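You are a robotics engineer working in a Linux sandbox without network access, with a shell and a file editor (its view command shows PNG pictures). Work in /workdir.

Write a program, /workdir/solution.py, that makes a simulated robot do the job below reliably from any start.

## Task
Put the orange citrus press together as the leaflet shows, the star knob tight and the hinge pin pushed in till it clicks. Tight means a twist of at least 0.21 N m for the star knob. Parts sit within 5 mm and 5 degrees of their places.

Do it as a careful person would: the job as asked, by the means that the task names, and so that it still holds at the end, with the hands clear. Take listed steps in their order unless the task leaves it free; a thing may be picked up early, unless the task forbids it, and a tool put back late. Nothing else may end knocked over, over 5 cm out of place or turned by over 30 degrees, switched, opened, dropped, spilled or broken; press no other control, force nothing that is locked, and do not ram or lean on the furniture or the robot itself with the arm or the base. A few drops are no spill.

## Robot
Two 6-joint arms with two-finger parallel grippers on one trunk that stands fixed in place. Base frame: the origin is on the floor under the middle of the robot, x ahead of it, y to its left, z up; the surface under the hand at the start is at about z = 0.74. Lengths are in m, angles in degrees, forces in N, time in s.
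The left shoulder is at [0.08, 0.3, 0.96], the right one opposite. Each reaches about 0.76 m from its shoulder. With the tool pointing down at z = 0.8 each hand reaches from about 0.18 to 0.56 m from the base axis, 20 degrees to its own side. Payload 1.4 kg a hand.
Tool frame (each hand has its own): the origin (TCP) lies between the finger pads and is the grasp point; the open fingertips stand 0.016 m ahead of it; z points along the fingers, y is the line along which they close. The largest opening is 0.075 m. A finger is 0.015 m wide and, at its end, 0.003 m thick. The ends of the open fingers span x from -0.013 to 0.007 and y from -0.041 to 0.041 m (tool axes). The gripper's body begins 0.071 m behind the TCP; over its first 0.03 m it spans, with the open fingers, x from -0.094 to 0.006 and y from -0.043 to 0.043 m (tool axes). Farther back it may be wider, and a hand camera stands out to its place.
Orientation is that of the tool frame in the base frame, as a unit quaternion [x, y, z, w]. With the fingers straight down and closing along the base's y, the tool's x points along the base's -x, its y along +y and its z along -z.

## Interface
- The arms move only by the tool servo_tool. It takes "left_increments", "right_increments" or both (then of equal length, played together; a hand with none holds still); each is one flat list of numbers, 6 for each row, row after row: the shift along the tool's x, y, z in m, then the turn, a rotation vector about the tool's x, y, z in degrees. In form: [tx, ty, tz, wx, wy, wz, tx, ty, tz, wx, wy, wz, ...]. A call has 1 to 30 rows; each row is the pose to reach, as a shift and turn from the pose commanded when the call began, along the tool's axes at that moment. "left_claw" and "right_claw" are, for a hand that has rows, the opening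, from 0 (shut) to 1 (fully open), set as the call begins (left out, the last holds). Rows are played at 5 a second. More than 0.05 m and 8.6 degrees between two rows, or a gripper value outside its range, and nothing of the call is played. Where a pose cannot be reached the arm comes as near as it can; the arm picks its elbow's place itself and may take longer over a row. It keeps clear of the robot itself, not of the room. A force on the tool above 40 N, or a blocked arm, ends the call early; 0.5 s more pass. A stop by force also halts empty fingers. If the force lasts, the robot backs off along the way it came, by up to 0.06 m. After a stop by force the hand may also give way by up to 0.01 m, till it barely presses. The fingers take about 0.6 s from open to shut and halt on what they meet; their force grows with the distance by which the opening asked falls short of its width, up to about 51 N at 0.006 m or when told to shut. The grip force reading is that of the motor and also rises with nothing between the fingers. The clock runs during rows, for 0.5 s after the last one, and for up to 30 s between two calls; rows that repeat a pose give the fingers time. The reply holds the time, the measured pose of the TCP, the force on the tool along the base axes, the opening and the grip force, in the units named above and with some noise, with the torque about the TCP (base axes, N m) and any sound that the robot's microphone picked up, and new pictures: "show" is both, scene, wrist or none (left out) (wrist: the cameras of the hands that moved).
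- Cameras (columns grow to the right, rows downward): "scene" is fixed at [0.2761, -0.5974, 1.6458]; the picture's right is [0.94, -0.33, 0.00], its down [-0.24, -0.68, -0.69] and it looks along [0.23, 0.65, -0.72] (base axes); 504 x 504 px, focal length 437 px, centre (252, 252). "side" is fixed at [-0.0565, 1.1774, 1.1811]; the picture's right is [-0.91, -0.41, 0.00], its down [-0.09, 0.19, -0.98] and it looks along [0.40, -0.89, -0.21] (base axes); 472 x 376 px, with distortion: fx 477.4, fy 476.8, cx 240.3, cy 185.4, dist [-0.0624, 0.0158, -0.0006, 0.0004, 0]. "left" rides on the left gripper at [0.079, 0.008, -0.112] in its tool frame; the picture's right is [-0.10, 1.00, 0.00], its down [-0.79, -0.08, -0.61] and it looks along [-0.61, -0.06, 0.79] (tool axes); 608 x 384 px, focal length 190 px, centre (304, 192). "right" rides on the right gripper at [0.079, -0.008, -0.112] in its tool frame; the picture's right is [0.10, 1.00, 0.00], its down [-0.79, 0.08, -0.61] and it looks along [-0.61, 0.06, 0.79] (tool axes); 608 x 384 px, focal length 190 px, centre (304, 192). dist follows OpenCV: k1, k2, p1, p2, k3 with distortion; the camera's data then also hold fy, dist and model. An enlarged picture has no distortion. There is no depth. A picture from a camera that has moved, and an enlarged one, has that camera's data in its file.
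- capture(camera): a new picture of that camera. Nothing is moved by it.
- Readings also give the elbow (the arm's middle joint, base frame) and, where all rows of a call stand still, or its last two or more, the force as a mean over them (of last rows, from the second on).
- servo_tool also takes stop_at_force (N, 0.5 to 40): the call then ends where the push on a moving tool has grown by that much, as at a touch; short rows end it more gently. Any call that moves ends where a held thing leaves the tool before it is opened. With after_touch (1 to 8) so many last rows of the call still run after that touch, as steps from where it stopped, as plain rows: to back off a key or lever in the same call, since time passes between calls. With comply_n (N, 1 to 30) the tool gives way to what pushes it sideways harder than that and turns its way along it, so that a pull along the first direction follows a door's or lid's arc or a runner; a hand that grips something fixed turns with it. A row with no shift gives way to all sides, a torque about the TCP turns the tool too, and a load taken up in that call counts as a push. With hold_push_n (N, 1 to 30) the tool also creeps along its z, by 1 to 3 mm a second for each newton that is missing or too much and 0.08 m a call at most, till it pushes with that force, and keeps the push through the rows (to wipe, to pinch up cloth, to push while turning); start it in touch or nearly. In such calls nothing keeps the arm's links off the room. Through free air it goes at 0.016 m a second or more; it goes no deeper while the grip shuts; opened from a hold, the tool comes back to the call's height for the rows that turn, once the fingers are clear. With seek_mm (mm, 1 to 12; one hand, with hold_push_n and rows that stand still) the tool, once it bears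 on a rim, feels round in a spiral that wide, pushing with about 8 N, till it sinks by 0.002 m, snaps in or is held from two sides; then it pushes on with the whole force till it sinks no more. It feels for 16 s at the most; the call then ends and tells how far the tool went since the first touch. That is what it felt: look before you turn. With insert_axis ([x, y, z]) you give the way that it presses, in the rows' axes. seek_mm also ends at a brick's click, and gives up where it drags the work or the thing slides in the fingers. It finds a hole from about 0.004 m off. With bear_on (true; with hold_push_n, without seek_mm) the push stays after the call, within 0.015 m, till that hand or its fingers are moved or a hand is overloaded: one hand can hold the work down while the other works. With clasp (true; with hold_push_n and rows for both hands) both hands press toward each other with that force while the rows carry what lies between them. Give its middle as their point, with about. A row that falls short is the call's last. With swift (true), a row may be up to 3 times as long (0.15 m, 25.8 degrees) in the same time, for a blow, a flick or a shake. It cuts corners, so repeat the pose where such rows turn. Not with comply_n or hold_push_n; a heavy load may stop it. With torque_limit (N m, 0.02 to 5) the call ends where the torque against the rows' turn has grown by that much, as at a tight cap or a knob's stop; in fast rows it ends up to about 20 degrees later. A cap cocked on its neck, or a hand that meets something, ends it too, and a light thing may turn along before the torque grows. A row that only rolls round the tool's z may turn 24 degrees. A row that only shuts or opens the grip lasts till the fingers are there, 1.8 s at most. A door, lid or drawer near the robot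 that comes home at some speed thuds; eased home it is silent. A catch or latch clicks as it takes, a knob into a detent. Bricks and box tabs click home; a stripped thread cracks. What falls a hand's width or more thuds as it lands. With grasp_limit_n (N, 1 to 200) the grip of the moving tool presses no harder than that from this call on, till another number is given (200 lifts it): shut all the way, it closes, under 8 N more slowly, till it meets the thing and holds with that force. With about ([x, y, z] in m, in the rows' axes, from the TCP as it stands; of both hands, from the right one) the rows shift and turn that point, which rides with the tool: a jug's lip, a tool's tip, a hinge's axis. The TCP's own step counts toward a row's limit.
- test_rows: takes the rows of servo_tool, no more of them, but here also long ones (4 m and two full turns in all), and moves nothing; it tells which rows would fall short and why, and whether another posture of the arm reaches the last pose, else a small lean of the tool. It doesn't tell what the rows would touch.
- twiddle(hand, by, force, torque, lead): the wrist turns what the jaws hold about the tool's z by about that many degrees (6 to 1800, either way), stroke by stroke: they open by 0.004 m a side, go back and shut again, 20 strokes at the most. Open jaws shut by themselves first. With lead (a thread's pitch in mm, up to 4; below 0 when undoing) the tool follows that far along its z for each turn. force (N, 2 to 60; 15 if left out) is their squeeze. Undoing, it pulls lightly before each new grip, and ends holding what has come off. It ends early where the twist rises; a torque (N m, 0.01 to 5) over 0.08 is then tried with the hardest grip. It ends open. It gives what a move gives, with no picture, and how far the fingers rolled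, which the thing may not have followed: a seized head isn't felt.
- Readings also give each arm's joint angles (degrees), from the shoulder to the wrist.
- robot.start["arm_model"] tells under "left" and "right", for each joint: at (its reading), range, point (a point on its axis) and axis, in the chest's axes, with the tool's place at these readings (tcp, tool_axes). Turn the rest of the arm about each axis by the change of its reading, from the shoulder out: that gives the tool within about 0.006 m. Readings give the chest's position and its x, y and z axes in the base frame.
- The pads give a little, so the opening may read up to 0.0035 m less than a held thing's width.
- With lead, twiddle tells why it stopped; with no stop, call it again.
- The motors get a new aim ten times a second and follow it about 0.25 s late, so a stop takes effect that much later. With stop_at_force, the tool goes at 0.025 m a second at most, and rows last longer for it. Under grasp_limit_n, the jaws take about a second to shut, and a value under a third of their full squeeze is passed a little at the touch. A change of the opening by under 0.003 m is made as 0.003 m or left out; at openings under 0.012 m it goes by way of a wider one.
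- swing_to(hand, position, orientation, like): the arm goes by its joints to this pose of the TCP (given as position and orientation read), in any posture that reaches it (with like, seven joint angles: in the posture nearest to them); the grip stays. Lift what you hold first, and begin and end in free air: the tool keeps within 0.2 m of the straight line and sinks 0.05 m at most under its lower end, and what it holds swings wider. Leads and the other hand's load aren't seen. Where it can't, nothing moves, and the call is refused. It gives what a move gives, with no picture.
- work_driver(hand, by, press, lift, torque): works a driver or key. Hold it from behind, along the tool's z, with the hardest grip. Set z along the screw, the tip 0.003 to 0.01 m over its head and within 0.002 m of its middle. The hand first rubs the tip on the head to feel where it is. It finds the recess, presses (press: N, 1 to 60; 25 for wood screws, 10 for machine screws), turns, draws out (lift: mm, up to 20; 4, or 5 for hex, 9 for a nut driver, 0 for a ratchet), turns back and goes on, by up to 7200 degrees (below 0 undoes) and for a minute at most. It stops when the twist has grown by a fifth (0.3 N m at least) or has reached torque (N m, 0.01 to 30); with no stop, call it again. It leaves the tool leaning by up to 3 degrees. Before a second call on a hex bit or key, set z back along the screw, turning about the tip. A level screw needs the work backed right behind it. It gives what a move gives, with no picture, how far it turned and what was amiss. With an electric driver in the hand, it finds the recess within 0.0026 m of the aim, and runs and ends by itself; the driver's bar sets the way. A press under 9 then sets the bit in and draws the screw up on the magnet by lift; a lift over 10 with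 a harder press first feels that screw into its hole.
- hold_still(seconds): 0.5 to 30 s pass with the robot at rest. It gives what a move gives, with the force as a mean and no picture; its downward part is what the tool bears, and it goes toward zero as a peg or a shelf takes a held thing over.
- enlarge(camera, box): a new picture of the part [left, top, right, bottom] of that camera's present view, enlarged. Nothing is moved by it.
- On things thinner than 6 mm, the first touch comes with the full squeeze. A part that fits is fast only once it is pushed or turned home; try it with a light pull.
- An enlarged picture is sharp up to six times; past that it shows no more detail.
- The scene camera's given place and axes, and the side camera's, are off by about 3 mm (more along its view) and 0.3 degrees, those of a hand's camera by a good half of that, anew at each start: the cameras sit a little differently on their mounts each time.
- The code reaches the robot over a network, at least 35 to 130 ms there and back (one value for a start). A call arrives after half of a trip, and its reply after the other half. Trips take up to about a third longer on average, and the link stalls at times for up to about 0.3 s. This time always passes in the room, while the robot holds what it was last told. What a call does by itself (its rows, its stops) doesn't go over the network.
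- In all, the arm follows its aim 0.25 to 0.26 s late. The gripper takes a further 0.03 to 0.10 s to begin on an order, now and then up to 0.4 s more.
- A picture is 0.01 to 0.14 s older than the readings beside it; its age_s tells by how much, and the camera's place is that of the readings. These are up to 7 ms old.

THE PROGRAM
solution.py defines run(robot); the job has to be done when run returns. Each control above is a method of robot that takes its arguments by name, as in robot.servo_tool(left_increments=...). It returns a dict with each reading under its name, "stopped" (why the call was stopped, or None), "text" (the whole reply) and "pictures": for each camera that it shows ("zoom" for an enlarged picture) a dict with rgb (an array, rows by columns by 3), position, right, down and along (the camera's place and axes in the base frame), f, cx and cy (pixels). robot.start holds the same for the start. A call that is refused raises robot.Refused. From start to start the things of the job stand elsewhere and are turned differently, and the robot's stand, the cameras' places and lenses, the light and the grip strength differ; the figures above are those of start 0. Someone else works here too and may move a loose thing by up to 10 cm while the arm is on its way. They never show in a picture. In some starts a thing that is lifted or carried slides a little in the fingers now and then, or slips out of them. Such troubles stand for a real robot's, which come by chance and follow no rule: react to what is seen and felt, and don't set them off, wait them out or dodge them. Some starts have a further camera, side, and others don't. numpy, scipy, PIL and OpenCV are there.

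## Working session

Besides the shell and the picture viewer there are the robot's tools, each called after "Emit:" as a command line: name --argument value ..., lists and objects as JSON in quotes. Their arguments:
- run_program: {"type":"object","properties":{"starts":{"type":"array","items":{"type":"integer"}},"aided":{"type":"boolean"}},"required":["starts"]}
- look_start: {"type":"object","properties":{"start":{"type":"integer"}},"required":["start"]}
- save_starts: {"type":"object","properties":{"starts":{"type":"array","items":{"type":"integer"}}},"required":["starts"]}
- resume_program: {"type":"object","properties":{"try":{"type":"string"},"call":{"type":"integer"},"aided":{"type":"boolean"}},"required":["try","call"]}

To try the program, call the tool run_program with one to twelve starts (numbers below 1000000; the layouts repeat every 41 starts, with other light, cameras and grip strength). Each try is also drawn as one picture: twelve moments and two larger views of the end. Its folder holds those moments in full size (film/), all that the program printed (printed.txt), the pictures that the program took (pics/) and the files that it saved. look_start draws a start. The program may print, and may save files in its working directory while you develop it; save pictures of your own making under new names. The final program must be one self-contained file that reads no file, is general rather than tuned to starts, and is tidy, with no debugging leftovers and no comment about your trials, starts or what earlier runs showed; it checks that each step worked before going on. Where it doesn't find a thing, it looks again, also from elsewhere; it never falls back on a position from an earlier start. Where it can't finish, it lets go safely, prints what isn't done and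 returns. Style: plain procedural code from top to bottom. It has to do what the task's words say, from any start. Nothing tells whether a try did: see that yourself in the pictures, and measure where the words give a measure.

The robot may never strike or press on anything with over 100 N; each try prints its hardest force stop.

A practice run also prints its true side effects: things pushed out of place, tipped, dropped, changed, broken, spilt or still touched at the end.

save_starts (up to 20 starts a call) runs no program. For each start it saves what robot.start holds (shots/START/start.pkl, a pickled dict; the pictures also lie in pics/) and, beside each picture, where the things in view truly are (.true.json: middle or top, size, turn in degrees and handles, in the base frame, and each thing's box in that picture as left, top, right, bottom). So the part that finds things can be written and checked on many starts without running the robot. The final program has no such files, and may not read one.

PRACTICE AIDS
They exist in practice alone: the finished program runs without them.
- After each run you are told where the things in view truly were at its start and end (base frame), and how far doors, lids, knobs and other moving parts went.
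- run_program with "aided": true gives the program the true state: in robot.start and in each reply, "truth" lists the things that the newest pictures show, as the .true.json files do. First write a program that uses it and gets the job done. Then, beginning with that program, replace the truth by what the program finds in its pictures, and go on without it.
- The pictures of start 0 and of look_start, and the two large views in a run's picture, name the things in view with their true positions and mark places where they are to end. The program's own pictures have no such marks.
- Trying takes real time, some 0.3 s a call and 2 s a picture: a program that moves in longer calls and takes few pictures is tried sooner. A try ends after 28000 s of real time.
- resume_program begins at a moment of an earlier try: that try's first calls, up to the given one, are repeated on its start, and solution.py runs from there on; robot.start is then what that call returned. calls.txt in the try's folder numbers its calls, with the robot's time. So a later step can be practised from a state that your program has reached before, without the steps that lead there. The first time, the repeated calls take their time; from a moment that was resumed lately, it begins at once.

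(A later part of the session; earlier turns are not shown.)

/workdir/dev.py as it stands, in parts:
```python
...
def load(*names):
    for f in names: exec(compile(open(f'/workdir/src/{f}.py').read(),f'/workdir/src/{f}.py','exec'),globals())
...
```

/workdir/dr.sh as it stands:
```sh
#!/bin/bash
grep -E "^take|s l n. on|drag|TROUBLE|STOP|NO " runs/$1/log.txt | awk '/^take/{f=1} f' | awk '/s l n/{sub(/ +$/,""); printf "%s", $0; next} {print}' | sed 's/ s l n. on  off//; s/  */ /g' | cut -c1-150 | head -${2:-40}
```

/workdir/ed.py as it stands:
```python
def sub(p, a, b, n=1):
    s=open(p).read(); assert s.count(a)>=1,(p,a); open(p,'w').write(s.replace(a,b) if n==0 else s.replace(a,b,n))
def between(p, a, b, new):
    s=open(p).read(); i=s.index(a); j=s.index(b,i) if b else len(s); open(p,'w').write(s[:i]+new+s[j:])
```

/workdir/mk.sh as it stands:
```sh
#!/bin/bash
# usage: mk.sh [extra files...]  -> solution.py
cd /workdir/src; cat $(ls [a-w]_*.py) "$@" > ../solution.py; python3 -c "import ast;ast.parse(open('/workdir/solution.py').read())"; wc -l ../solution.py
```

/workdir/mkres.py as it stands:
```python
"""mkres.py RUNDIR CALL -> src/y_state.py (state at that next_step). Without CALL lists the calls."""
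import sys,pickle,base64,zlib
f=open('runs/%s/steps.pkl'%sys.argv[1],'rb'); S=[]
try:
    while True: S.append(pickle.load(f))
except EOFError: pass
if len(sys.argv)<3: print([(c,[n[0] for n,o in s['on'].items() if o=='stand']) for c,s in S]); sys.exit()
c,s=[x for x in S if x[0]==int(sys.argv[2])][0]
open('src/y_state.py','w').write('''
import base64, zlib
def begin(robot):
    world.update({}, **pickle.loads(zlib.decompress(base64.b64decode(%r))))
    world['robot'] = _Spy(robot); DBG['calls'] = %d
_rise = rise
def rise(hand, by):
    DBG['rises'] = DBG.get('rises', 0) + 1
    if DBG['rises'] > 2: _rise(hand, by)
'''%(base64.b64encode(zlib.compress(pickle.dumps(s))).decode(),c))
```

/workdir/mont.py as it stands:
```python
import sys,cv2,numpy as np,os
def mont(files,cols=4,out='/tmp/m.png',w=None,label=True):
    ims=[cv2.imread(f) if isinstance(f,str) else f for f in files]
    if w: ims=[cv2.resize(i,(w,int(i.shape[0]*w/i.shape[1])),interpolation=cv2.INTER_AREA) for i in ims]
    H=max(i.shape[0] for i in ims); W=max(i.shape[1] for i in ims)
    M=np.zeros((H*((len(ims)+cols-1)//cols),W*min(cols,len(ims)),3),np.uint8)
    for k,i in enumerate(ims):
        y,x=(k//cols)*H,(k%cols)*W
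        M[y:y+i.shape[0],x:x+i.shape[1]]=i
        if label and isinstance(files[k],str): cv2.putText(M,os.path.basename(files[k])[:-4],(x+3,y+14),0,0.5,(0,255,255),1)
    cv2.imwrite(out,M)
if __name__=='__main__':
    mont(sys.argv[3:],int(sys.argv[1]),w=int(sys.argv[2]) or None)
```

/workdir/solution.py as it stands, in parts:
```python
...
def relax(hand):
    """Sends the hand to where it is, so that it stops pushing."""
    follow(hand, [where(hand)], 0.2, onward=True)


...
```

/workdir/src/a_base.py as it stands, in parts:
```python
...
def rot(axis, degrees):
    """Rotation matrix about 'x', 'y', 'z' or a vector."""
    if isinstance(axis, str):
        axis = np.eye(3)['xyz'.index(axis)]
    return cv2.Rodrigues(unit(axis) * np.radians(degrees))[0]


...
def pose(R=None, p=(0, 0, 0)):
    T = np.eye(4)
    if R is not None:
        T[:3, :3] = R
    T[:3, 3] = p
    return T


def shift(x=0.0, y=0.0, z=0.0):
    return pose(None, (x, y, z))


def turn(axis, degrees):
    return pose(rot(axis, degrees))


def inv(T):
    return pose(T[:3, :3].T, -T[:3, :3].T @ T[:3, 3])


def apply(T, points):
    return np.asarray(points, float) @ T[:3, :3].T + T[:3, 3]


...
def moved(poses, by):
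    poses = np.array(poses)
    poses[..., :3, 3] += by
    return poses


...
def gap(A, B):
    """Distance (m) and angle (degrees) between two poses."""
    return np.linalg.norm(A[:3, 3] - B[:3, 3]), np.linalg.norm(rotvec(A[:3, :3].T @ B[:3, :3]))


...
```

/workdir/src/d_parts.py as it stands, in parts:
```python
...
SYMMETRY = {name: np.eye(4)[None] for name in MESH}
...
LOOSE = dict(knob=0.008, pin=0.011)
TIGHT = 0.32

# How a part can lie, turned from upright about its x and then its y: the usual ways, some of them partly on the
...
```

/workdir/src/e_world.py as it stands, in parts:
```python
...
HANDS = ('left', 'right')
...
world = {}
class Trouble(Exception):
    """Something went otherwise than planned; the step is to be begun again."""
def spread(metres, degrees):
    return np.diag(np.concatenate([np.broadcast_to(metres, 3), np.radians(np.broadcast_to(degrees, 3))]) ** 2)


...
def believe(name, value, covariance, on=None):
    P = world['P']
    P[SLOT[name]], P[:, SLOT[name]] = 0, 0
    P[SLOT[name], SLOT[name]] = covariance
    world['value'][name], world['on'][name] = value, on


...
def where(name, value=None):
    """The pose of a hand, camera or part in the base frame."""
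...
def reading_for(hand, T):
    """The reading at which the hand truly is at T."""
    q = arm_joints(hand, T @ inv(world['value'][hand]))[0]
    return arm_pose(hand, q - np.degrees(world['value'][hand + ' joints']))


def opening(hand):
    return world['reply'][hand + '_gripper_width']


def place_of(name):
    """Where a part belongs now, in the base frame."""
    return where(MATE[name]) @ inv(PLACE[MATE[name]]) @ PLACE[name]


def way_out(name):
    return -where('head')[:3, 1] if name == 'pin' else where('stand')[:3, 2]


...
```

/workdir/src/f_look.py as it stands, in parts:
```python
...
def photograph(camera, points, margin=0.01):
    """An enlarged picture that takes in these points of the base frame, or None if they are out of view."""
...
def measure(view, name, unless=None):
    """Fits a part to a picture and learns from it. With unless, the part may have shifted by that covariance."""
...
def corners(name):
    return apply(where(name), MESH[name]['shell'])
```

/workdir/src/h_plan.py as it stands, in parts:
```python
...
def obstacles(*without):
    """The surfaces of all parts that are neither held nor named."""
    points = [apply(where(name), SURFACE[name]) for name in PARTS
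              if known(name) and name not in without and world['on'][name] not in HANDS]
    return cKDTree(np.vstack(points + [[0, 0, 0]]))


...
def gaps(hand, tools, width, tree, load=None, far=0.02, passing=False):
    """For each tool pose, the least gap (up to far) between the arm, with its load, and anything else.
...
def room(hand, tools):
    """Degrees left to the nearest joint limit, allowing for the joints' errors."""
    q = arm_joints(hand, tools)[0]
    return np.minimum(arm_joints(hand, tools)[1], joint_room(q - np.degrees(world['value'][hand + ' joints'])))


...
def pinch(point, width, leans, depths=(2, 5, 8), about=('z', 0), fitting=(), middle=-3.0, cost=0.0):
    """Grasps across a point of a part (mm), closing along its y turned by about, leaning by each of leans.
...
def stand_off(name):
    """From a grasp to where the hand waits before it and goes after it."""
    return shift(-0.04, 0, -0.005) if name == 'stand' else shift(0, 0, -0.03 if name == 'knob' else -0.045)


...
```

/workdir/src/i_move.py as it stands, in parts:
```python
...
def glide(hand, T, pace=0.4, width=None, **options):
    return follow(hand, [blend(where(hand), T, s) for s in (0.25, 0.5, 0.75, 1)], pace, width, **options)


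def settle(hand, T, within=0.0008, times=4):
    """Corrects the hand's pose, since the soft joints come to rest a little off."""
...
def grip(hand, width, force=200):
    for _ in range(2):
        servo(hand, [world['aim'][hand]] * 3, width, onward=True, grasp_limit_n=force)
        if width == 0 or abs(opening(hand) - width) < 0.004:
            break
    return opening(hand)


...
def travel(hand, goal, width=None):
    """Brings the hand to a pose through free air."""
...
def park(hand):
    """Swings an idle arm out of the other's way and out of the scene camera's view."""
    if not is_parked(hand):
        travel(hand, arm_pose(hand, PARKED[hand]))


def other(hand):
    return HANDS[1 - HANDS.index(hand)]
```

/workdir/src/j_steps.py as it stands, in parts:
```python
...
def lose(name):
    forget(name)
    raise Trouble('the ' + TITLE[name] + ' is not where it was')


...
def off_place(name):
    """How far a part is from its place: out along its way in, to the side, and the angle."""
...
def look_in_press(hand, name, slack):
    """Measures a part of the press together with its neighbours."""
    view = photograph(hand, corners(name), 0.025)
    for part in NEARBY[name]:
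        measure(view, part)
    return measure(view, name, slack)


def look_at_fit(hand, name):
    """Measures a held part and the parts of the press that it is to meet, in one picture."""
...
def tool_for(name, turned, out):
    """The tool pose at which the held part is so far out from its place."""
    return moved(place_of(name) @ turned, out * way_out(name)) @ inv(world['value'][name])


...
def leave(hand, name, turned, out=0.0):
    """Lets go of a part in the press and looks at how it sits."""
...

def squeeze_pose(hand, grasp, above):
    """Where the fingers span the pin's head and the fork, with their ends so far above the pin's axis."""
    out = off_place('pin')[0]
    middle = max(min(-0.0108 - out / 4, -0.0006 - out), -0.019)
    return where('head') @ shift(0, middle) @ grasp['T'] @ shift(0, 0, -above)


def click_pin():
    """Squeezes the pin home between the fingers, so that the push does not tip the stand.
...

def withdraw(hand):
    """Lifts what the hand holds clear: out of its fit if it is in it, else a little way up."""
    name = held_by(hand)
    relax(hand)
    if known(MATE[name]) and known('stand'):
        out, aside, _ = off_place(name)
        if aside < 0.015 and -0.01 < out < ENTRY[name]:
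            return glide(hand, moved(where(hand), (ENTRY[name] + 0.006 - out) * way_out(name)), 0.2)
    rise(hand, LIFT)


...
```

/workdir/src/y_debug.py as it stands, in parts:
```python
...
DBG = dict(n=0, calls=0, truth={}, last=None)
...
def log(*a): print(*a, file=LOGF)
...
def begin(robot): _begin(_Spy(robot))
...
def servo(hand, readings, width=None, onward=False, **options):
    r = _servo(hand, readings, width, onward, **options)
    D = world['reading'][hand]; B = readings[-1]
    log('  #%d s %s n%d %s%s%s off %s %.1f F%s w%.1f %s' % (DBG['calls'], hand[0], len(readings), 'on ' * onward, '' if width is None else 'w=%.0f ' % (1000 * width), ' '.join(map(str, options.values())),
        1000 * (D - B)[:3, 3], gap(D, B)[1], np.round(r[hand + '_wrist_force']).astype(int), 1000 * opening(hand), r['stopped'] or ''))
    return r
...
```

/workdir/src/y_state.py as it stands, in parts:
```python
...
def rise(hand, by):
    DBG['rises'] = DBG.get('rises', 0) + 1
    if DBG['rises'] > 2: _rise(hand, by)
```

View /tmp/m.png

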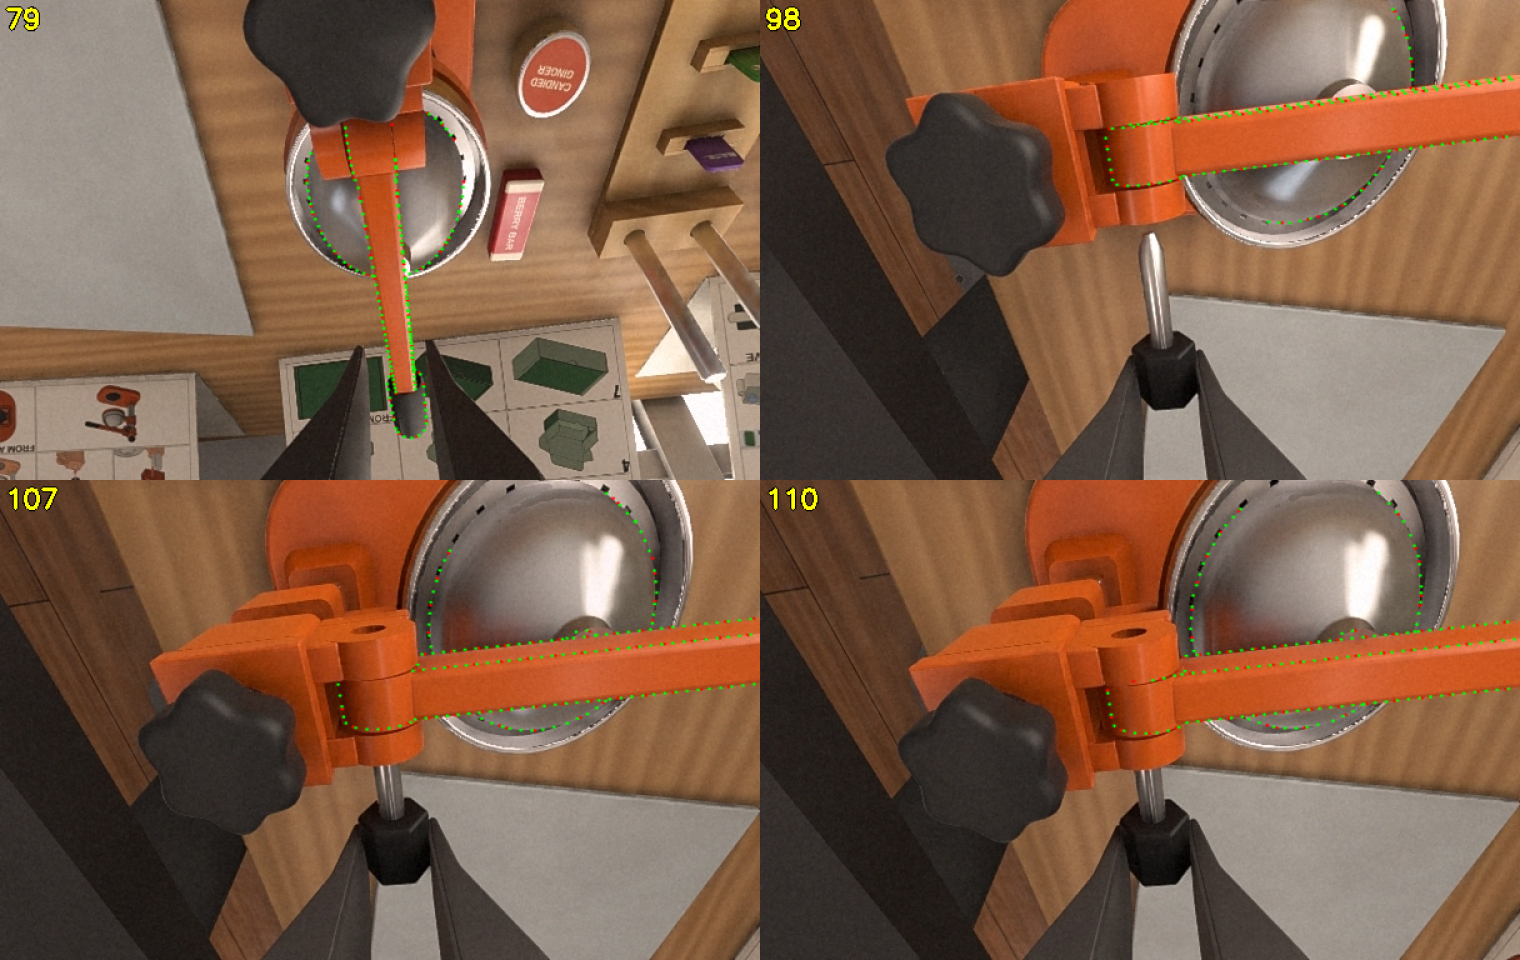

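```bash
cd /workdir && sed -n '1p;229,231p;429,431p' runs/016_start8/calls.txt; python3 - <<'E'
from ed import *
sub('mkres.py',"c,s=[x for x in S if x[0]==int(sys.argv[2])][0]","""if not [x for x in S if x[0]==int(sys.argv[2])]:
    f=open('runs/%s/fits.pkl'%sys.argv[1],'rb'); S=[]
    try:
        while True: e=pickle.load(f); S.append((e[1]['id'],e[4]))
    except EOFError: pass
c,s=[x for x in S if x[0]==int(sys.argv[2])][0]""")
p='src/j_steps.py'
sub(p,"    middle = max(min(-0.0108 - out / 4, -0.0006 - out), -0.019)","    middle = -0.0108 - out / 2")
E
cat > src/z_pin2.py <<'E'

def _run(robot):
    begin(robot)
    look_at_fit('left', 'pin')
    turned = min(SYMMETRY['pin'], key=lambda S: gap(place_of('pin') @ S, where('pin'))[1])
    leave('left', 'pin', turned, off_place('pin')[0])
    click_pin()
    park('left')
E
python3 mkres.py 016_start8 430;  ./mk.sh y_debug.py y_state.py z_pin2.py
```

```text
1 0.8 s servo_tool
229 300.0 s servo_tool
230 300.9 s servo_tool
231 302.7 s servo_tool
429 603.6 s servo_tool
430 603.6 s enlarge
431 610.5 s servo_tool
2198 ../solution.py
```

```bash
cd /workdir && python3 - <<'E'
from ed import *
p='src/j_steps.py'
between(p,"def squeeze_pose(","def withdraw(",'''def squeeze_pose(grasp, span, above):
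    """Where the fingers, so far apart, meet the pin's head and the fork, with their ends so far above the pin's axis."""
    return where('head') @ shift(0, 0.0146 - span / 2) @ grasp['T'] @ shift(0, 0, -above)


def pin_span():
    """From the end of the pin's head to the far side of the fork."""
    return min(HOME_SPAN + off_place('pin')[0], 0.074)


def squeeze(hand, grasp, above):
    """Shuts the fingers in steps, keeping the far one where it is. Gives how far apart they stay."""
    for width in (0.064, 0.055, 0):
        span = max(min(width, pin_span()), HOME_SPAN, opening(hand) - 0.01)
        servo(hand, [reading_for(hand, squeeze_pose(grasp, span, above))] * 3, width, onward=True)
        if width and opening(hand) > width + 0.004:
            grip(hand, 0)
            break
    return opening(hand)


def click_pin():
    """Squeezes the pin home between the fingers, so that the push does not tip the stand.

    The far finger has to stay just clear of the hole, where the pin's tip comes out."""
    above, tree = 0.0055, obstacles()
    ways = []
    for hand in HANDS:
        for grasp in [g for turned in (0, 180) for g in pinch((30, 0, 21.3), 55, (0, 10, 20, 30), (16,), ('z', turned))]:
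            tools = squeeze_pose(grasp, pin_span(), above) @ np.array([np.eye(4), stand_off('pin')])
            if gaps(hand, tools, 0.075, tree).min() > 0:
                ways.append((min(room(hand, tools).min(), 8) - 4 * grasp['cost'], hand, grasp))
    if not ways or max(way[0] for way in ways) < -3:
        raise Trouble('no hand can reach the hinge pin')
    _, hand, grasp = max(ways, key=lambda way: way[0])
    park(other(hand))
    travel(hand, squeeze_pose(grasp, pin_span(), 0.03), 0.075)
    for _ in range(3):
        for height in (above + 0.012, above + 0.009, above):
            if not look_in_press(hand, 'pin', spread((0.005, 0.001, 0.001), 2)):
                lose('pin')
            settle(hand, squeeze_pose(grasp, pin_span(), height), 0.0006, 3)
        width = squeeze(hand, grasp, above)
        log('   squeeze', above, width, world['heard'])
        photograph(hand, corners('pin'), 0.025)
        grip(hand, 0.075)
        if world['heard']:
            world['fast'].add('pin')
            believe('pin', inv(where('stand')) @ moved(where('pin'), -off_place('pin')[0] * way_out('pin')), spread(0.001, 1.5), 'stand')
            break
        above += 0.0015 * (0.054 < width < 0.06) - 0.0015 * (width < 0.045)
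    glide(hand, squeeze_pose(grasp, pin_span(), 0.05))
    look_in_press(hand, 'pin', spread((0.005, 0.001, 0.001), 2))
    if 'pin' not in world['fast']:
        raise Trouble('the hinge pin does not click')


''')
sub('src/d_parts.py',"TIGHT = 0.32","TIGHT = 0.32\nHOME_SPAN = 0.0507")
E
./mk.sh y_debug.py y_state.py z_pin2.py
```

```text
2214 ../solution.py
```

Emit:
resume_program --try "016_start8" --call 430 --aided true

```text
start 8: the program ran to its end; ended at 610 s after 7 calls; force stops 0; side effects: none; picture: runs/017_start8/film.png
truly, at the start (base frame, m): citrus press stand middle [0.451, 0.283, 0.85], turned -1.0 degrees; ring arm middle [0.44, 0.05, 0.767], turned -104.0 degrees; juice funnel middle [0.497, -0.16, 0.774], turned -104.0 degrees; reamer cone middle [0.388, -0.103, 0.769], turned -104.0 degrees; fork head middle [0.362, 0.132, 0.767], turned -104.0 degrees; press lever middle [0.548, 0.008, 0.786], turned -104.0 degrees; star knob middle [0.316, -0.003, 0.76], turned 69.0 degrees; hinge pin middle [0.337, 0.048, 0.759], turned -104.0 degrees; dried pineapple packet middle [0.3, 0.405, 0.753], turned -82.0 degrees; parts board middle [0.438, -0.023, 0.744], turned -104.0 degrees; candied ginger tin middle [0.41, 0.408, 0.753], turned -105.0 degrees; filler cap middle [0.28, 0.49, 0.749], turned -90.0 degrees; chard marker middle [0.365, 0.525, 0.775], turned -90.0 degrees; vent cap middle [0.42, -0.275, 0.75], turned -90.0 degrees; berry bar middle [0.515, 0.4, 0.75], turned -96.0 degrees; kale marker middle [0.415, 0.525, 0.775], turned -90.0 degrees
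truly, at the end (base frame, m): citrus press stand middle [0.377, 0.302, 0.85], turned -1.0 degrees; ring arm middle [0.378, 0.303, 0.87], turned -1.0 degrees; juice funnel middle [0.404, 0.303, 0.857], turned 14.0 degrees; reamer cone middle [0.405, 0.301, 0.887], turned -90.0 degrees; fork head middle [0.331, 0.303, 0.93], turned -1.0 degrees; press lever middle [0.439, 0.3, 0.906], turned -2.0 degrees; star knob middle [0.319, 0.303, 0.959], turned 117.0 degrees; hinge pin middle [0.357, 0.297, 0.767], turned 17.0 degrees; dried pineapple packet middle [0.3, 0.405, 0.753], turned -82.0 degrees; candied ginger tin middle [0.41, 0.408, 0.753], turned -105.0 degrees; berry bar middle [0.515, 0.4, 0.75], turned -96.0 degrees; lamp post middle [0.531, 0.498, 0.835], turned -90.0 degrees; filler cap middle [0.28, 0.49, 0.749], turned -90.0 degrees; chard marker middle [0.365, 0.525, 0.775], turned -90.0 degrees; kale marker middle [0.415, 0.525, 0.775], turned -90.0 degrees; basil marker middle [0.465, 0.525, 0.775], turned -90.0 degrees
 in leave
    lose(name)
    ~~~~^^^^^^
  File "solution.py", line 1604, in lose
    raise Trouble('the ' + TITLE[name] + ' is not where it was')
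<run_path>.Trouble: the hinge pin is not where it was
```

```bash
cd /workdir; grep -v '^  m.*~\|EXTRA stop' runs/017*/log.txt | cut -c1-118 | head -80
```

```text
  m1 #431 l pin ok sc0.67 ev10 su0 co0.99 len78 d[-0.1 -0.1  0.2][-0.  -0.7 -0.2] 0.1s
    learn m1 err [-1.6  6.5 -1.1] off 21.4 0.6 1.0
  m3 #431 l head ok sc0.58 ev14 su6 co0.95 len181 d[0.2 1.5 0.3][0.1 0.  0.1] 0.1s
    learn m3 err [-2.1  4.  -0.1] off 0.2 0.4 0.2
leave(left pin . 0.02242) #431
  #432 s l n3 on  off [-0.  -1.9 -0.3] 0.1 F[0 0 0] w21.3 
   EXTRA heard thud
  #433 s l n3 on w=33 200 off [-0.  -1.8 -0.3] 0.1 F[ 0 -1  0] w33.2 
  #434 s l n6  off [ 1.1  0.5 -1.1] 0.4 F[-2  0 -2] w33.2 
  m4 #435 l head ok sc0.58 ev18 su0 co1.00 len172 d[-0.2 -0.4  0.3][0. 0. 0.] 0.0s
    learn m4 err [-2.1  4.  -0.1] off 0.2 0.4 0.2
  m5 #435 l pin NO sc0.05 ev-8 su4 co0.17 len130 d[-0.9 -2.5  0.1][-0.   0.2  2.6] 0.2s
  m7 #436 l head ok sc0.59 ev19 su0 co0.95 len176 d[0.  0.  0.1][ 0. -0. -0.] 0.0s
    learn m7 err [-2.1  4.  -0.1] off 0.2 0.4 0.2
  m8 #436 l pin NO sc0.05 ev-8 su5 co0.18 len127 d[-0.5 -3.1 -0.1][0.1 0.3 1.1] 0.2s
  m10 #437 l head ok sc0.57 ev19 su0 co0.95 len176 d[0. 0. 0.][ 0. -0. -0.] 0.0s
    learn m10 err [-2.1  4.  -0.1] off 0.2 0.4 0.2
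  m11 #437 l pin NO sc0.05 ev-4 su1 co0.17 len126 d[0.1 1.3 0.2][0. 0. 1.] 0.2s
Traceback (most recent call last):
  File "solution.py", line 2193, in run
    try: _run(robot)
         ~~~~^^^^^^^
  File "solution.py", line 2212, in _run
    leave('left', 'pin', turned, off_place('pin')[0])
    ~~~~~^^^^^^^^^^^^^^^^^^^^^^^^^^^^^^^^^^^^^^^^^^^^
  File "solution.py", line 2184, in g
    r = f(*a, **k)
  File "solution.py", line 1860, in leave
    lose(name)
    ~~~~^^^^^^
  File "solution.py", line 1604, in lose
    raise Trouble('the ' + TITLE[name] + ' is not where it was')
<run_path>.Trouble: the hinge pin is not where it was

END calls 437 real 18s cpu 3s fitted ['ring', 'funnel', 'cone', 'head', 'knob', 'lever']
```

```bash
cd /workdir && cat > src/z_pin2.py <<'E'

def _run(robot):
    begin(robot)
    look_at_fit('left', 'pin')
    turned = min(SYMMETRY['pin'], key=lambda S: gap(place_of('pin') @ S, where('pin'))[1])
    withdraw('left'); rise('left', 0.06); park('left')
    def tool(lean, d):
        C = where('head') @ shift(0.03, -d, 0.0213)
        R = where('head')[:3, :3] @ rot('z', 90) @ rot('y', 180 - lean) @ rot('z', 180)
        m = world['value']['right camera']
        return pose(R, C[:3, 3] - R @ m[:3, 3])
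    def tool2(lean, d):
        C = where('head') @ shift(0.03, -d, 0.0213)
        R = where('head')[:3, :3] @ rot('z', 90) @ rot('y', 180 - lean)
        m = world['value']['right camera']
        return pose(R, C[:3, 3] - R @ m[:3, 3])
    opts = [(min(room('right', f(l, d)), 10) - 1000 * (gaps('right', f(l, d)[None], 0.075, obstacles())[0] < 0.01) - 30 * d, f, l, d) for f in (tool, tool2) for l in range(60, 130, 5) for d in (0.15, 0.17, 0.2)
            if -5 < np.degrees(np.arctan2(-(f(l, d)[:3, 0] @ where('head')[:3, 1]), f(l, d)[:3, 2] @ where('head')[:3, 1])) < 35]
    _, f, l, d = max(opts, key=lambda o: o[0]); log('OPT', _, f.__name__, l, d)
    travel('right', f(l, d), 0.075)
    for k in range(4):
        v = photograph('right', corners('head'), 0.03)
        measure(v, 'head'); measure(v, 'knob'); measure(v, 'ring')
        settle('right', f(l, d), 0.0005)
        v = photograph('right', apply(where('head'), [[0.03, 0, 0.0213]]), 0.005)
        log('CAM', v['id'], 1000 * (inv(where('head')) @ where('right camera'))[:3, 3])
E
./mk.sh y_debug.py y_state.py z_pin2.py
```

```text
2232 ../solution.py
```

Emit:
resume_program --try "016_start8" --call 430 --aided true

```text
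start 8: the program ran to its end; ended at 644 s after 30 calls; force stops 0; side effects: press pin is still touched; picture: runs/018_start8/film.png
truly, at the start (base frame, m): citrus press stand middle [0.451, 0.283, 0.85], turned -1.0 degrees; ring arm middle [0.44, 0.05, 0.767], turned -104.0 degrees; juice funnel middle [0.497, -0.16, 0.774], turned -104.0 degrees; reamer cone middle [0.388, -0.103, 0.769], turned -104.0 degrees; fork head middle [0.362, 0.132, 0.767], turned -104.0 degrees; press lever middle [0.548, 0.008, 0.786], turned -104.0 degrees; star knob middle [0.316, -0.003, 0.76], turned 69.0 degrees; hinge pin middle [0.337, 0.048, 0.759], turned -104.0 degrees; dried pineapple packet middle [0.3, 0.405, 0.753], turned -82.0 degrees; parts board middle [0.438, -0.023, 0.744], turned -104.0 degrees; candied ginger tin middle [0.41, 0.408, 0.753], turned -105.0 degrees; filler cap middle [0.28, 0.49, 0.749], turned -90.0 degrees; chard marker middle [0.365, 0.525, 0.775], turned -90.0 degrees; vent cap middle [0.42, -0.275, 0.75], turned -90.0 degrees; berry bar middle [0.515, 0.4, 0.75], turned -96.0 degrees; kale marker middle [0.415, 0.525, 0.775], turned -90.0 degrees
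truly, at the end (base frame, m): citrus press stand middle [0.377, 0.302, 0.85], turned -1.0 degrees; ring arm middle [0.378, 0.303, 0.87], turned -1.0 degrees; juice funnel middle [0.404, 0.303, 0.857], turned 14.0 degrees; reamer cone middle [0.405, 0.301, 0.887], turned -90.0 degrees; fork head middle [0.331, 0.303, 0.93], turned -1.0 degrees; press lever middle [0.439, 0.3, 0.906], turned -2.0 degrees; star knob middle [0.319, 0.303, 0.959], turned 117.0 degrees; hinge pin middle [-0.039, 0.449, 0.977], turned -146.0 degrees; dried pineapple packet middle [0.3, 0.405, 0.753], turned -82.0 degrees; candied ginger tin middle [0.41, 0.408, 0.753], turned -105.0 degrees; berry bar middle [0.515, 0.4, 0.75], turned -96.0 degrees; filler cap middle [0.28, 0.49, 0.749], turned -90.0 degrees; lamp post middle [0.531, 0.498, 0.835], turned -90.0 degrees; parts holder middle [0.45, 0.525, 0.758], turned -90.0 degrees; lamp post middle [0.531, 0.552, 0.835], turned -90.0 degrees; parts board middle [0.438, -0.023, 0.744], turned -104.0 degrees
```

```bash
cd /workdir; grep  'OPT\|CAM\|Error\|Trouble' runs/018*/log.txt | cut -c1-118 | head -80; python3 mont.py 2 700 $(ls runs/018*/v*.jpg | tail -n 4)
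```

```text
OPT 5.5 tool2 80 0.15
CAM 443 [  31.2 -149.1   21.8]
CAM 449 [  31.8 -149.5   21.5]
CAM 454 [  31.3 -148.7   20.6]
CAM 460 [  30.9 -149.4   21.3]
```

View /tmp/m.png

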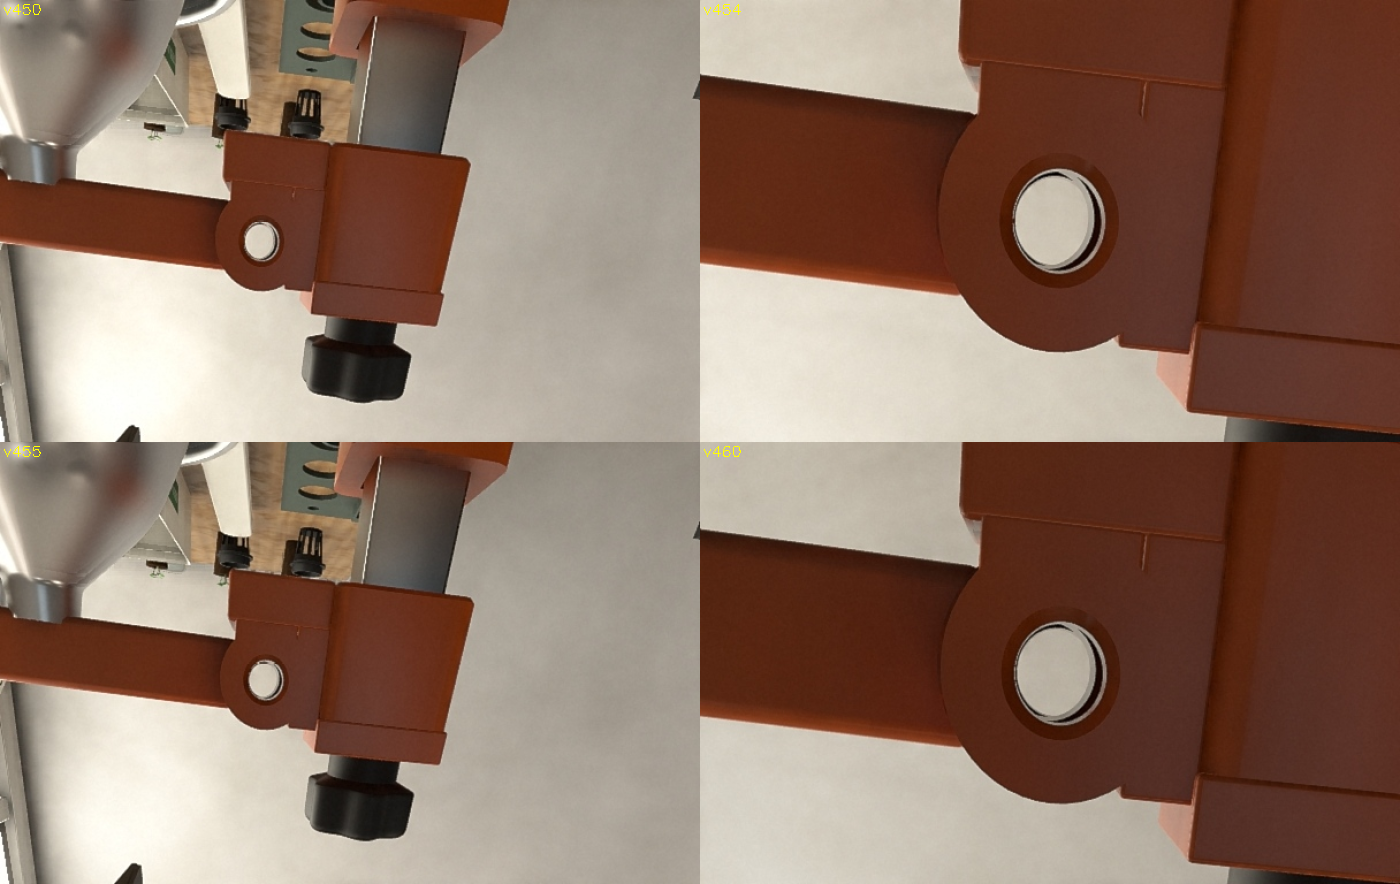

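```bash
cd /workdir && cat > src/z_pin2.py <<'E'

def _run(robot):
    begin(robot)
    hand, name = 'left', 'pin'
    look_at_fit('left', 'pin')
    turned = min(SYMMETRY['pin'], key=lambda S: gap(place_of('pin') @ S, where('pin'))[1])
    def at(out, x=0, z=0, wx=0, wz=0):
        H = where('head') @ shift(0.03, -0.008, 0.0213)
        return H @ shift(x / 1000, 0, z / 1000) @ turn('x', wx) @ turn('z', wz) @ inv(H) @ tool_for(name, turned, out)
    def rep(what):
        look_at_fit(hand, name)
        H = where('head') @ shift(0.03, -0.0146, 0.0213)
        D = inv(H) @ where('pin'); a = D[:3, 0]; tip = D[:3, 3] + 0.03 * a
        log('PIN', what, 'out %.1f' % (1000 * off_place(name)[0]), 'shoulder', 1000 * tip[[0, 2]], 'dir', np.degrees(a[[0, 2]]), np.array(world['reply'][hand + '_wrist_force']))
    for k in [(3, 0, 0, 0), (5, 0, 0, 0), (3, 2, 0, 0), (3, -2, 0, 0), (0, 2, 0, 0), (0, -2, 0, 0), (-3, 0, 0, 0), (0, 0, 4, 0), (0, 0, -3, 0), (0, 0, 0, 4), (0, 0, 0, -4), (3, 0, 3, 0)]:
        glide(hand, at(0.030, *k), 0.2, onward=True)
        look_at_fit(hand, name)
        glide(hand, at(0.015, *k), 0.06, onward=True)
        rep(k)
E
./mk.sh y_debug.py y_state.py z_pin2.py
```

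```text
2225 ../solution.py
```

Emit:
resume_program --try "016_start8" --call 430 --aided true

```text
start 8: the program ran to its end; ended at 665 s after 49 calls; force stops 0; side effects: press pin is still touched; picture: runs/019_start8/film.png
truly, at the start (base frame, m): citrus press stand middle [0.451, 0.283, 0.85], turned -1.0 degrees; ring arm middle [0.44, 0.05, 0.767], turned -104.0 degrees; juice funnel middle [0.497, -0.16, 0.774], turned -104.0 degrees; reamer cone middle [0.388, -0.103, 0.769], turned -104.0 degrees; fork head middle [0.362, 0.132, 0.767], turned -104.0 degrees; press lever middle [0.548, 0.008, 0.786], turned -104.0 degrees; star knob middle [0.316, -0.003, 0.76], turned 69.0 degrees; hinge pin middle [0.337, 0.048, 0.759], turned -104.0 degrees; dried pineapple packet middle [0.3, 0.405, 0.753], turned -82.0 degrees; parts board middle [0.438, -0.023, 0.744], turned -104.0 degrees; candied ginger tin middle [0.41, 0.408, 0.753], turned -105.0 degrees; filler cap middle [0.28, 0.49, 0.749], turned -90.0 degrees; chard marker middle [0.365, 0.525, 0.775], turned -90.0 degrees; vent cap middle [0.42, -0.275, 0.75], turned -90.0 degrees; berry bar middle [0.515, 0.4, 0.75], turned -96.0 degrees; kale marker middle [0.415, 0.525, 0.775], turned -90.0 degrees
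truly, at the end (base frame, m): citrus press stand middle [0.377, 0.302, 0.85], turned -1.0 degrees; ring arm middle [0.378, 0.303, 0.87], turned -1.0 degrees; juice funnel middle [0.404, 0.303, 0.857], turned 14.0 degrees; reamer cone middle [0.405, 0.301, 0.887], turned -90.0 degrees; fork head middle [0.331, 0.303, 0.93], turned -1.0 degrees; press lever middle [0.439, 0.3, 0.906], turned -2.0 degrees; star knob middle [0.319, 0.303, 0.959], turned 117.0 degrees; hinge pin middle [0.349, 0.271, 0.932], turned 0.0 degrees; dried pineapple packet middle [0.3, 0.405, 0.753], turned -82.0 degrees; candied ginger tin middle [0.41, 0.408, 0.753], turned -105.0 degrees; berry bar middle [0.515, 0.4, 0.75], turned -96.0 degrees; filler cap middle [0.28, 0.49, 0.749], turned -90.0 degrees; lamp post middle [0.531, 0.498, 0.835], turned -90.0 degrees; parts board middle [0.438, -0.023, 0.744], turned -104.0 degrees; parts holder middle [0.45, 0.525, 0.758], turned -90.0 degrees; lamp post middle [0.531, 0.552, 0.835], turned -90.0 degrees
```

```bash
cd /workdir; grep  'PIN\|Error\|Trouble' runs/019*/log.txt | cut -c1-138 | head -80
```

```text
PIN (3, 0, 0, 0) out 24.2 shoulder [-0.6 -1.3] dir [-0.1 -0.5] [ 1.8 -4.4  2.7]
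PIN (5, 0, 0, 0) out 24.0 shoulder [-0.3 -1.1] dir [-0.1 -0.5] [ 0.3 -5.4  2.8]
PIN (3, 2, 0, 0) out 23.0 shoulder [-0.4  0.4] dir [ 0.  -1.2] [ 1.  -2.4 -0.5]
PIN (3, -2, 0, 0) out 24.0 shoulder [-0.4 -1.8] dir [0.2 0.5] [ 0.9 -4.7  4.2]
PIN (0, 2, 0, 0) out 22.6 shoulder [-0.3  0.1] dir [ 0.4 -0.9] [ 0.7 -3.  -0.1]
PIN (0, -2, 0, 0) out 23.4 shoulder [-0.3 -1.4] dir [ 0.1 -0.2] [ 2.2 -5.2  4.2]
PIN (-3, 0, 0, 0) out 22.8 shoulder [-0.2 -0.2] dir [ 0.7 -0.5] [ 3.2 -3.9  2.5]
PIN (0, 0, 4, 0) out 21.6 shoulder [-0.1 -0.2] dir [-0.1  2.8] [ 1.6 -5.6  3. ]
PIN (0, 0, -3, 0) out 23.2 shoulder [-0.   0.3] dir [-0.1 -3.7] [ 0.4 -4.5  1.5]
PIN (0, 0, 0, 4) out 23.7 shoulder [-0.  -0.2] dir [-3.8 -0.7] [ 1.1 -3.8  3.4]
PIN (0, 0, 0, -4) out 23.3 shoulder [-0.3  0.4] dir [ 3.9 -0.3] [-2.4 -2.9  0.7]
PIN (3, 0, 3, 0) out 23.4 shoulder [0.2 0.5] dir [-0.3  2.2] [ 1.1 -4.1  2.1]
```

```bash
cd /workdir && awk '/^slide_in\(left pin/{p=1} p{print}' runs/012_start8/log.txt | grep -v '^  m\|EXTRA' | cut -c1-100 | head -16; echo; awk '/^slide_in\(left pin . 0.011\) #619/{p=1} p{print}' runs/015_start22/log.txt | grep -v '^  m\|EXTRA' | cut -c1-100 | head -10; for s in 10 22; do echo $s; grep -v '^  m\|EXTRA' runs/015_start$s/log.txt | awk '/^slide_in\(left pin/{p=1} p{print}' | grep -A1 ' n[5-9] 14 off \[ *-\?[0-9.]* *-\?\([3-9]\|1[0-9]\)\.' | cut -c1-80 | grep -v '^--' | paste - - | sed 's/learn m[0-9]* err//'; done
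```

```text
slide_in(left pin . 0.003) #281
  #282 s l n7 14 off [-0.7 -1.2  0.1] 0.3 F[ 2 -1 -1] w21.3 
    learn m228 err [-2.5  6.4 -0.6] off 30.1 0.7 0.2
    learn m230 err [-3.   4.9 -1.3] off -1.0 0.4 0.8
  #284 s l n9 14 off [-0.2 -8.7 -1.5] 2.6 F[  1 -10   5] w21.3 
    learn m231 err [-4.1  7.5 -1.8] off 12.1 1.6 0.9
    learn m234 err [-3.8  7.5 -1.2] off -1.0 0.4 0.8
  #286 s l n4 on  off [ 0.8 -0.4 -0.3] 1.1 F[ 0 -5  5] w21.3 
  #287 s l n6  off [-0.8  4.8  0.1] 1.7 F[-1  1 -1] w21.3 
line_up(left pin . 0.04) #287
    learn m235 err [-3.4  4.6 -1.8] off 36.7 1.6 1.2
    learn m238 err [-3.7  3.7 -1.2] off -1.0 0.4 0.8
  #289 s l n2  off [ 0.3  0.1 -0.3] 0.5 F[-1  1 -1] w21.3 
    learn m239 err [-3.4  4.3 -2.2] off 41.0 0.8 0.5
    learn m241 err [-3.7  3.6 -1.3] off -1.0 0.4 0.8
  #291 s l n1  off [ 0.9  0.5 -0.2] 0.5 F[ 0  0 -1] w21.3 

slide_in(left pin . 0.011) #619
  #620 s l n7 14 off [-0.6 -2.1  0. ] 1.0 F[ 2 -4 -2] w21.4 
    learn m489 err [ 6.7 -1.1 -0.8] off 31.3 0.6 1.1
    learn m491 err [ 5.8 -1.8 -0.8] off -0.8 0.1 0.4
  #622 s l n8 14 off [ 1.9 -5.3 -1.6] 1.9 F[ 0 -4 -1] w21.4 
    learn m493 err [ 5.5  1.1 -0.7] off 15.2 0.6 1.5
    learn m494 err [ 5.7 -1.3 -0.8] off -0.8 0.1 0.4
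leave(left pin . 0.01632) #623
  #624 s l n3 on  off [-0.1  0.5 -1.1] 0.4 F[ 1 -3 -1] w21.4 
  #625 s l n3 on w=33  off [-0.5  1.7 -0.7] 0.6 F[ 0 -3  0] w33.2 
10
  #519 s l n7 14 off [  1.8 -10.7  -0. ] 2.7 F[-4 -8  1] w21.4 	     [ 5.8  4.7 -1.6] off 20.5 2.7 2.2
  #539 s l n7 14 off [ 1.6 -9.2 -0.3] 3.2 F[-4 -9  0] w21.4 	TROUBLE the hinge pin is not in the fingers as it was
  #553 s l n7 14 off [  0.6 -10.9  -0.3] 3.1 F[-3 -7  1] w21.4 	     [ 5.6  3.3 -1.5] off 22.2 2.2 5.0
  #565 s l n9 14 off [  1.8 -10.2  -0.7] 2.7 F[-6 -4  2] w21.4 	     [ 6.   1.8 -1.6] off 22.1 4.1 6.2
  #582 s l n7 14 off [ -0.3 -11.7  -0.6] 3.7 F[-4 -8  1] w21.4 	TROUBLE the hinge pin is not in the fingers as it was
  #618 s l n7 14 off [ 0.6 -8.7 -0.9] 2.6 F[-4 -9  1] w21.4 	     [ 4.9  3.7 -2.6] off 18.6 1.7 1.6
  #629 s l n7 14 off [ 1.8 -9.7 -0.6] 2.8 F[-4 -8  2] w21.4 	     [ 5.8  2.9 -2.8] off 19.3 2.5 1.9
  #642 s l n7 14 off [ 1.3 -9.5 -0.6] 2.6 F[-4 -8  1] w21.4 	     [ 4.5  4.  -2.4] off 18.5 1.4 3.5
  #653 s l n7 14 off [  0.8 -10.8  -0.1] 3.0 F[-5 -6  2] w21.4 	TROUBLE the hinge pin is not in the fingers as it was
  #668 s l n7 14 off [ 1.1 -5.1  0.8] 1.3 F[ 2 -6  4] w21.4 	     [5.4 2.8 0.9] off 32.4 1.9 1.0
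  #679 s l n7 14 off [ -0.8 -10.4   0.5] 2.8 F[ 0 -7  6] w21.4 	     [ 4.7  3.3 -1.5] off 20.3 0.4 0.9
  #696 s l n7 14 off [ -1.2 -10.3   1.1] 2.9 F[ 3 -5  4] w21.4 	     [ 3.8  1.1 -1. ] off 20.4 1.0 1.2
  #709 s l n7 14 off [ -0.5 -10.3   0.9] 2.7 F[ 0 -5  3] w21.4 	     [ 3.7  0.5 -0.3] off 20.5 1.0 1.1
22
  #478 s l n7 14 off [ 2.5 -9.9 -0.8] 3.0 F[ -5 -10   1] w21.4 	     [ 7.6  3.9 -1.8] off 21.3 2.7 2.1
  #499 s l n7 14 off [ 1.9 -9.4 -0.5] 3.0 F[ -4 -10   0] w21.4 	     [ 6.   2.  -1.4] off 20.3 2.1 2.2
  #511 s l n7 14 off [ 0.8 -9.3 -0. ] 3.4 F[ -5 -10   0] w21.4 	     [ 5.8  0.3 -1.9] off 20.2 1.3 3.1
  #557 s l n7 14 off [ 1.5 -8.8 -0.5] 2.8 F[-2 -9  0] w21.4 	     [ 7.   3.1 -2.3] off 20.0 1.8 2.3
  #569 s l n7 14 off [ 2.  -8.4 -0.7] 2.5 F[ -4 -10   0] w21.4 	     [ 7.3  2.4 -1.2] off 19.6 2.1 1.6
  #598 s l n8 14 off [ 1.2 -8.5  0.1] 3.2 F[ -4 -10   1] w21.4 	     [ 6.8  1.2 -1.7] off 19.7 1.1 3.3
  #622 s l n8 14 off [ 1.9 -5.3 -1.6] 1.9 F[ 0 -4 -1] w21.4 	     [ 5.5  1.1 -0.7] off 15.2 0.6 1.5
```

```bash
cd /workdir && cat > src/z_pin2.py <<'E'

def _run(robot):
    begin(robot)
    hand, name = 'left', 'pin'
    look_at_fit('left', 'pin')
    turned = min(SYMMETRY['pin'], key=lambda S: gap(place_of('pin') @ S, where('pin'))[1])
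    base = world['aim'][hand]; d = -way_out('pin')
    for k in range(1, 12):
        r = servo(hand, [moved(base, (k - 1 + s) * 0.003 * d) for s in (0.33, 0.66, 1, 1)], onward=True)
        v = photograph(hand, corners('head'), 0.025)
        t = DBG['truth']
        log('PIN', k, 'head', 1000 * np.array(t['fork head']['centre']), 'pin', 1000 * np.array(t['hinge pin']['centre']), np.array(r[hand + '_wrist_force']), r.get('heard'), 'lag %.1f %.1f' % tuple(np.array(gap(world['aim'][hand], world['reading'][hand])) * (1000, 1)))
        if r.get('heard') or t['fork head']['centre'][1] > 0.311: break
    relax(hand); grip(hand, 0.035); rise(hand, 0.05); photograph(hand, corners('head'), 0.025)
E
./mk.sh y_debug.py y_state.py z_pin2.py; sed -i 's/DBG\[.rises.\] > 2/DBG["rises"] > 0/' solution.py
```

```text
2220 ../solution.py
```

Emit:
resume_program --try "016_start8" --call 430 --aided true

```text
start 8: the program ran to its end; ended at 625 s after 27 calls; force stops 0; side effects: none; picture: runs/020_start8/film.png
truly, at the start (base frame, m): citrus press stand middle [0.451, 0.283, 0.85], turned -1.0 degrees; ring arm middle [0.44, 0.05, 0.767], turned -104.0 degrees; juice funnel middle [0.497, -0.16, 0.774], turned -104.0 degrees; reamer cone middle [0.388, -0.103, 0.769], turned -104.0 degrees; fork head middle [0.362, 0.132, 0.767], turned -104.0 degrees; press lever middle [0.548, 0.008, 0.786], turned -104.0 degrees; star knob middle [0.316, -0.003, 0.76], turned 69.0 degrees; hinge pin middle [0.337, 0.048, 0.759], turned -104.0 degrees; dried pineapple packet middle [0.3, 0.405, 0.753], turned -82.0 degrees; parts board middle [0.438, -0.023, 0.744], turned -104.0 degrees; candied ginger tin middle [0.41, 0.408, 0.753], turned -105.0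 degrees; filler cap middle [0.28, 0.49, 0.749], turned -90.0 degrees; chard marker middle [0.365, 0.525, 0.775], turned -90.0 degrees; vent cap middle [0.42, -0.275, 0.75], turned -90.0 degrees; berry bar middle [0.515, 0.4, 0.75], turned -96.0 degrees; kale marker middle [0.415, 0.525, 0.775], turned -90.0 degrees
truly, at the end (base frame, m): citrus press stand middle [0.377, 0.302, 0.85], turned -1.0 degrees; ring arm middle [0.378, 0.303, 0.87], turned -1.0 degrees; juice funnel middle [0.404, 0.303, 0.857], turned 14.0 degrees; reamer cone middle [0.405, 0.301, 0.887], turned -90.0 degrees; fork head middle [0.331, 0.303, 0.93], turned -1.0 degrees; press lever middle [0.439, 0.301, 0.906], turned -2.0 degrees; star knob middle [0.319, 0.303, 0.959], turned 117.0 degrees; hinge pin middle [0.349, 0.281, 0.933], turned -1.0 degrees; dried pineapple packet middle [0.3, 0.405, 0.753], turned -82.0 degrees; candied ginger tin middle [0.41, 0.408, 0.753], turned -105.0 degrees; berry bar middle [0.515, 0.4, 0.75], turned -96.0 degrees; lamp post middle [0.531, 0.498, 0.835], turned -90.0 degrees; filler cap middle [0.28, 0.49, 0.749], turned -90.0 degrees; lamp post middle [0.531, 0.552, 0.835], turned -90.0 degrees; parts holder middle [0.45, 0.525, 0.758], turned -90.0 degrees; level float middle [0.275, 0.565, 0.781], turned -90.0 degrees
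```

```bash
cd /workdir; grep  'PIN\|Error\|Trouble\|heard' runs/020*/log.txt | cut -c1-138 | head -80
```

```text
PIN 1 head [331. 303. 930.] pin [348. 273. 933.] [ 2.2 -6.4  5.2] None lag 9.6 2.3
PIN 2 head [331. 303. 930.] pin [348. 274. 933.] [ 0.9 -7.7  4. ] None lag 11.3 3.0
PIN 3 head [331. 303. 930.] pin [348. 274. 933.] [-0.4 -8.3  2. ] None lag 13.4 3.7
PIN 4 head [331. 303. 930.] pin [348. 280. 933.] [ 1.3 -6.9  1.1] None lag 11.2 3.2
PIN 5 head [331. 303. 930.] pin [348. 280. 933.] [ 0.5 -7.8  2.3] None lag 13.0 3.6
PIN 6 head [331. 304. 930.] pin [348. 282. 933.] [ 1.1 -8.5  4.1] None lag 14.7 4.2
PIN 7 head [331. 305. 930.] pin [348. 283. 933.] [ 0.3 -9.3  5. ] None lag 16.1 4.5
PIN 8 head [332. 307. 931.] pin [349. 285. 933.] [-1.  -8.1  4.9] None lag 17.0 4.9
PIN 9 head [332. 308. 931.] pin [349. 286. 934.] [ 0.2 -9.3  6.5] None lag 18.7 5.2
PIN 10 head [332. 310. 931.] pin [349. 287. 934.] [ -0.5 -11.    8.3] None lag 19.3 5.6
PIN 11 head [332. 311. 932.] pin [349. 289. 935.] [  0.9 -11.4  10.3] None lag 21.1 6.0
```

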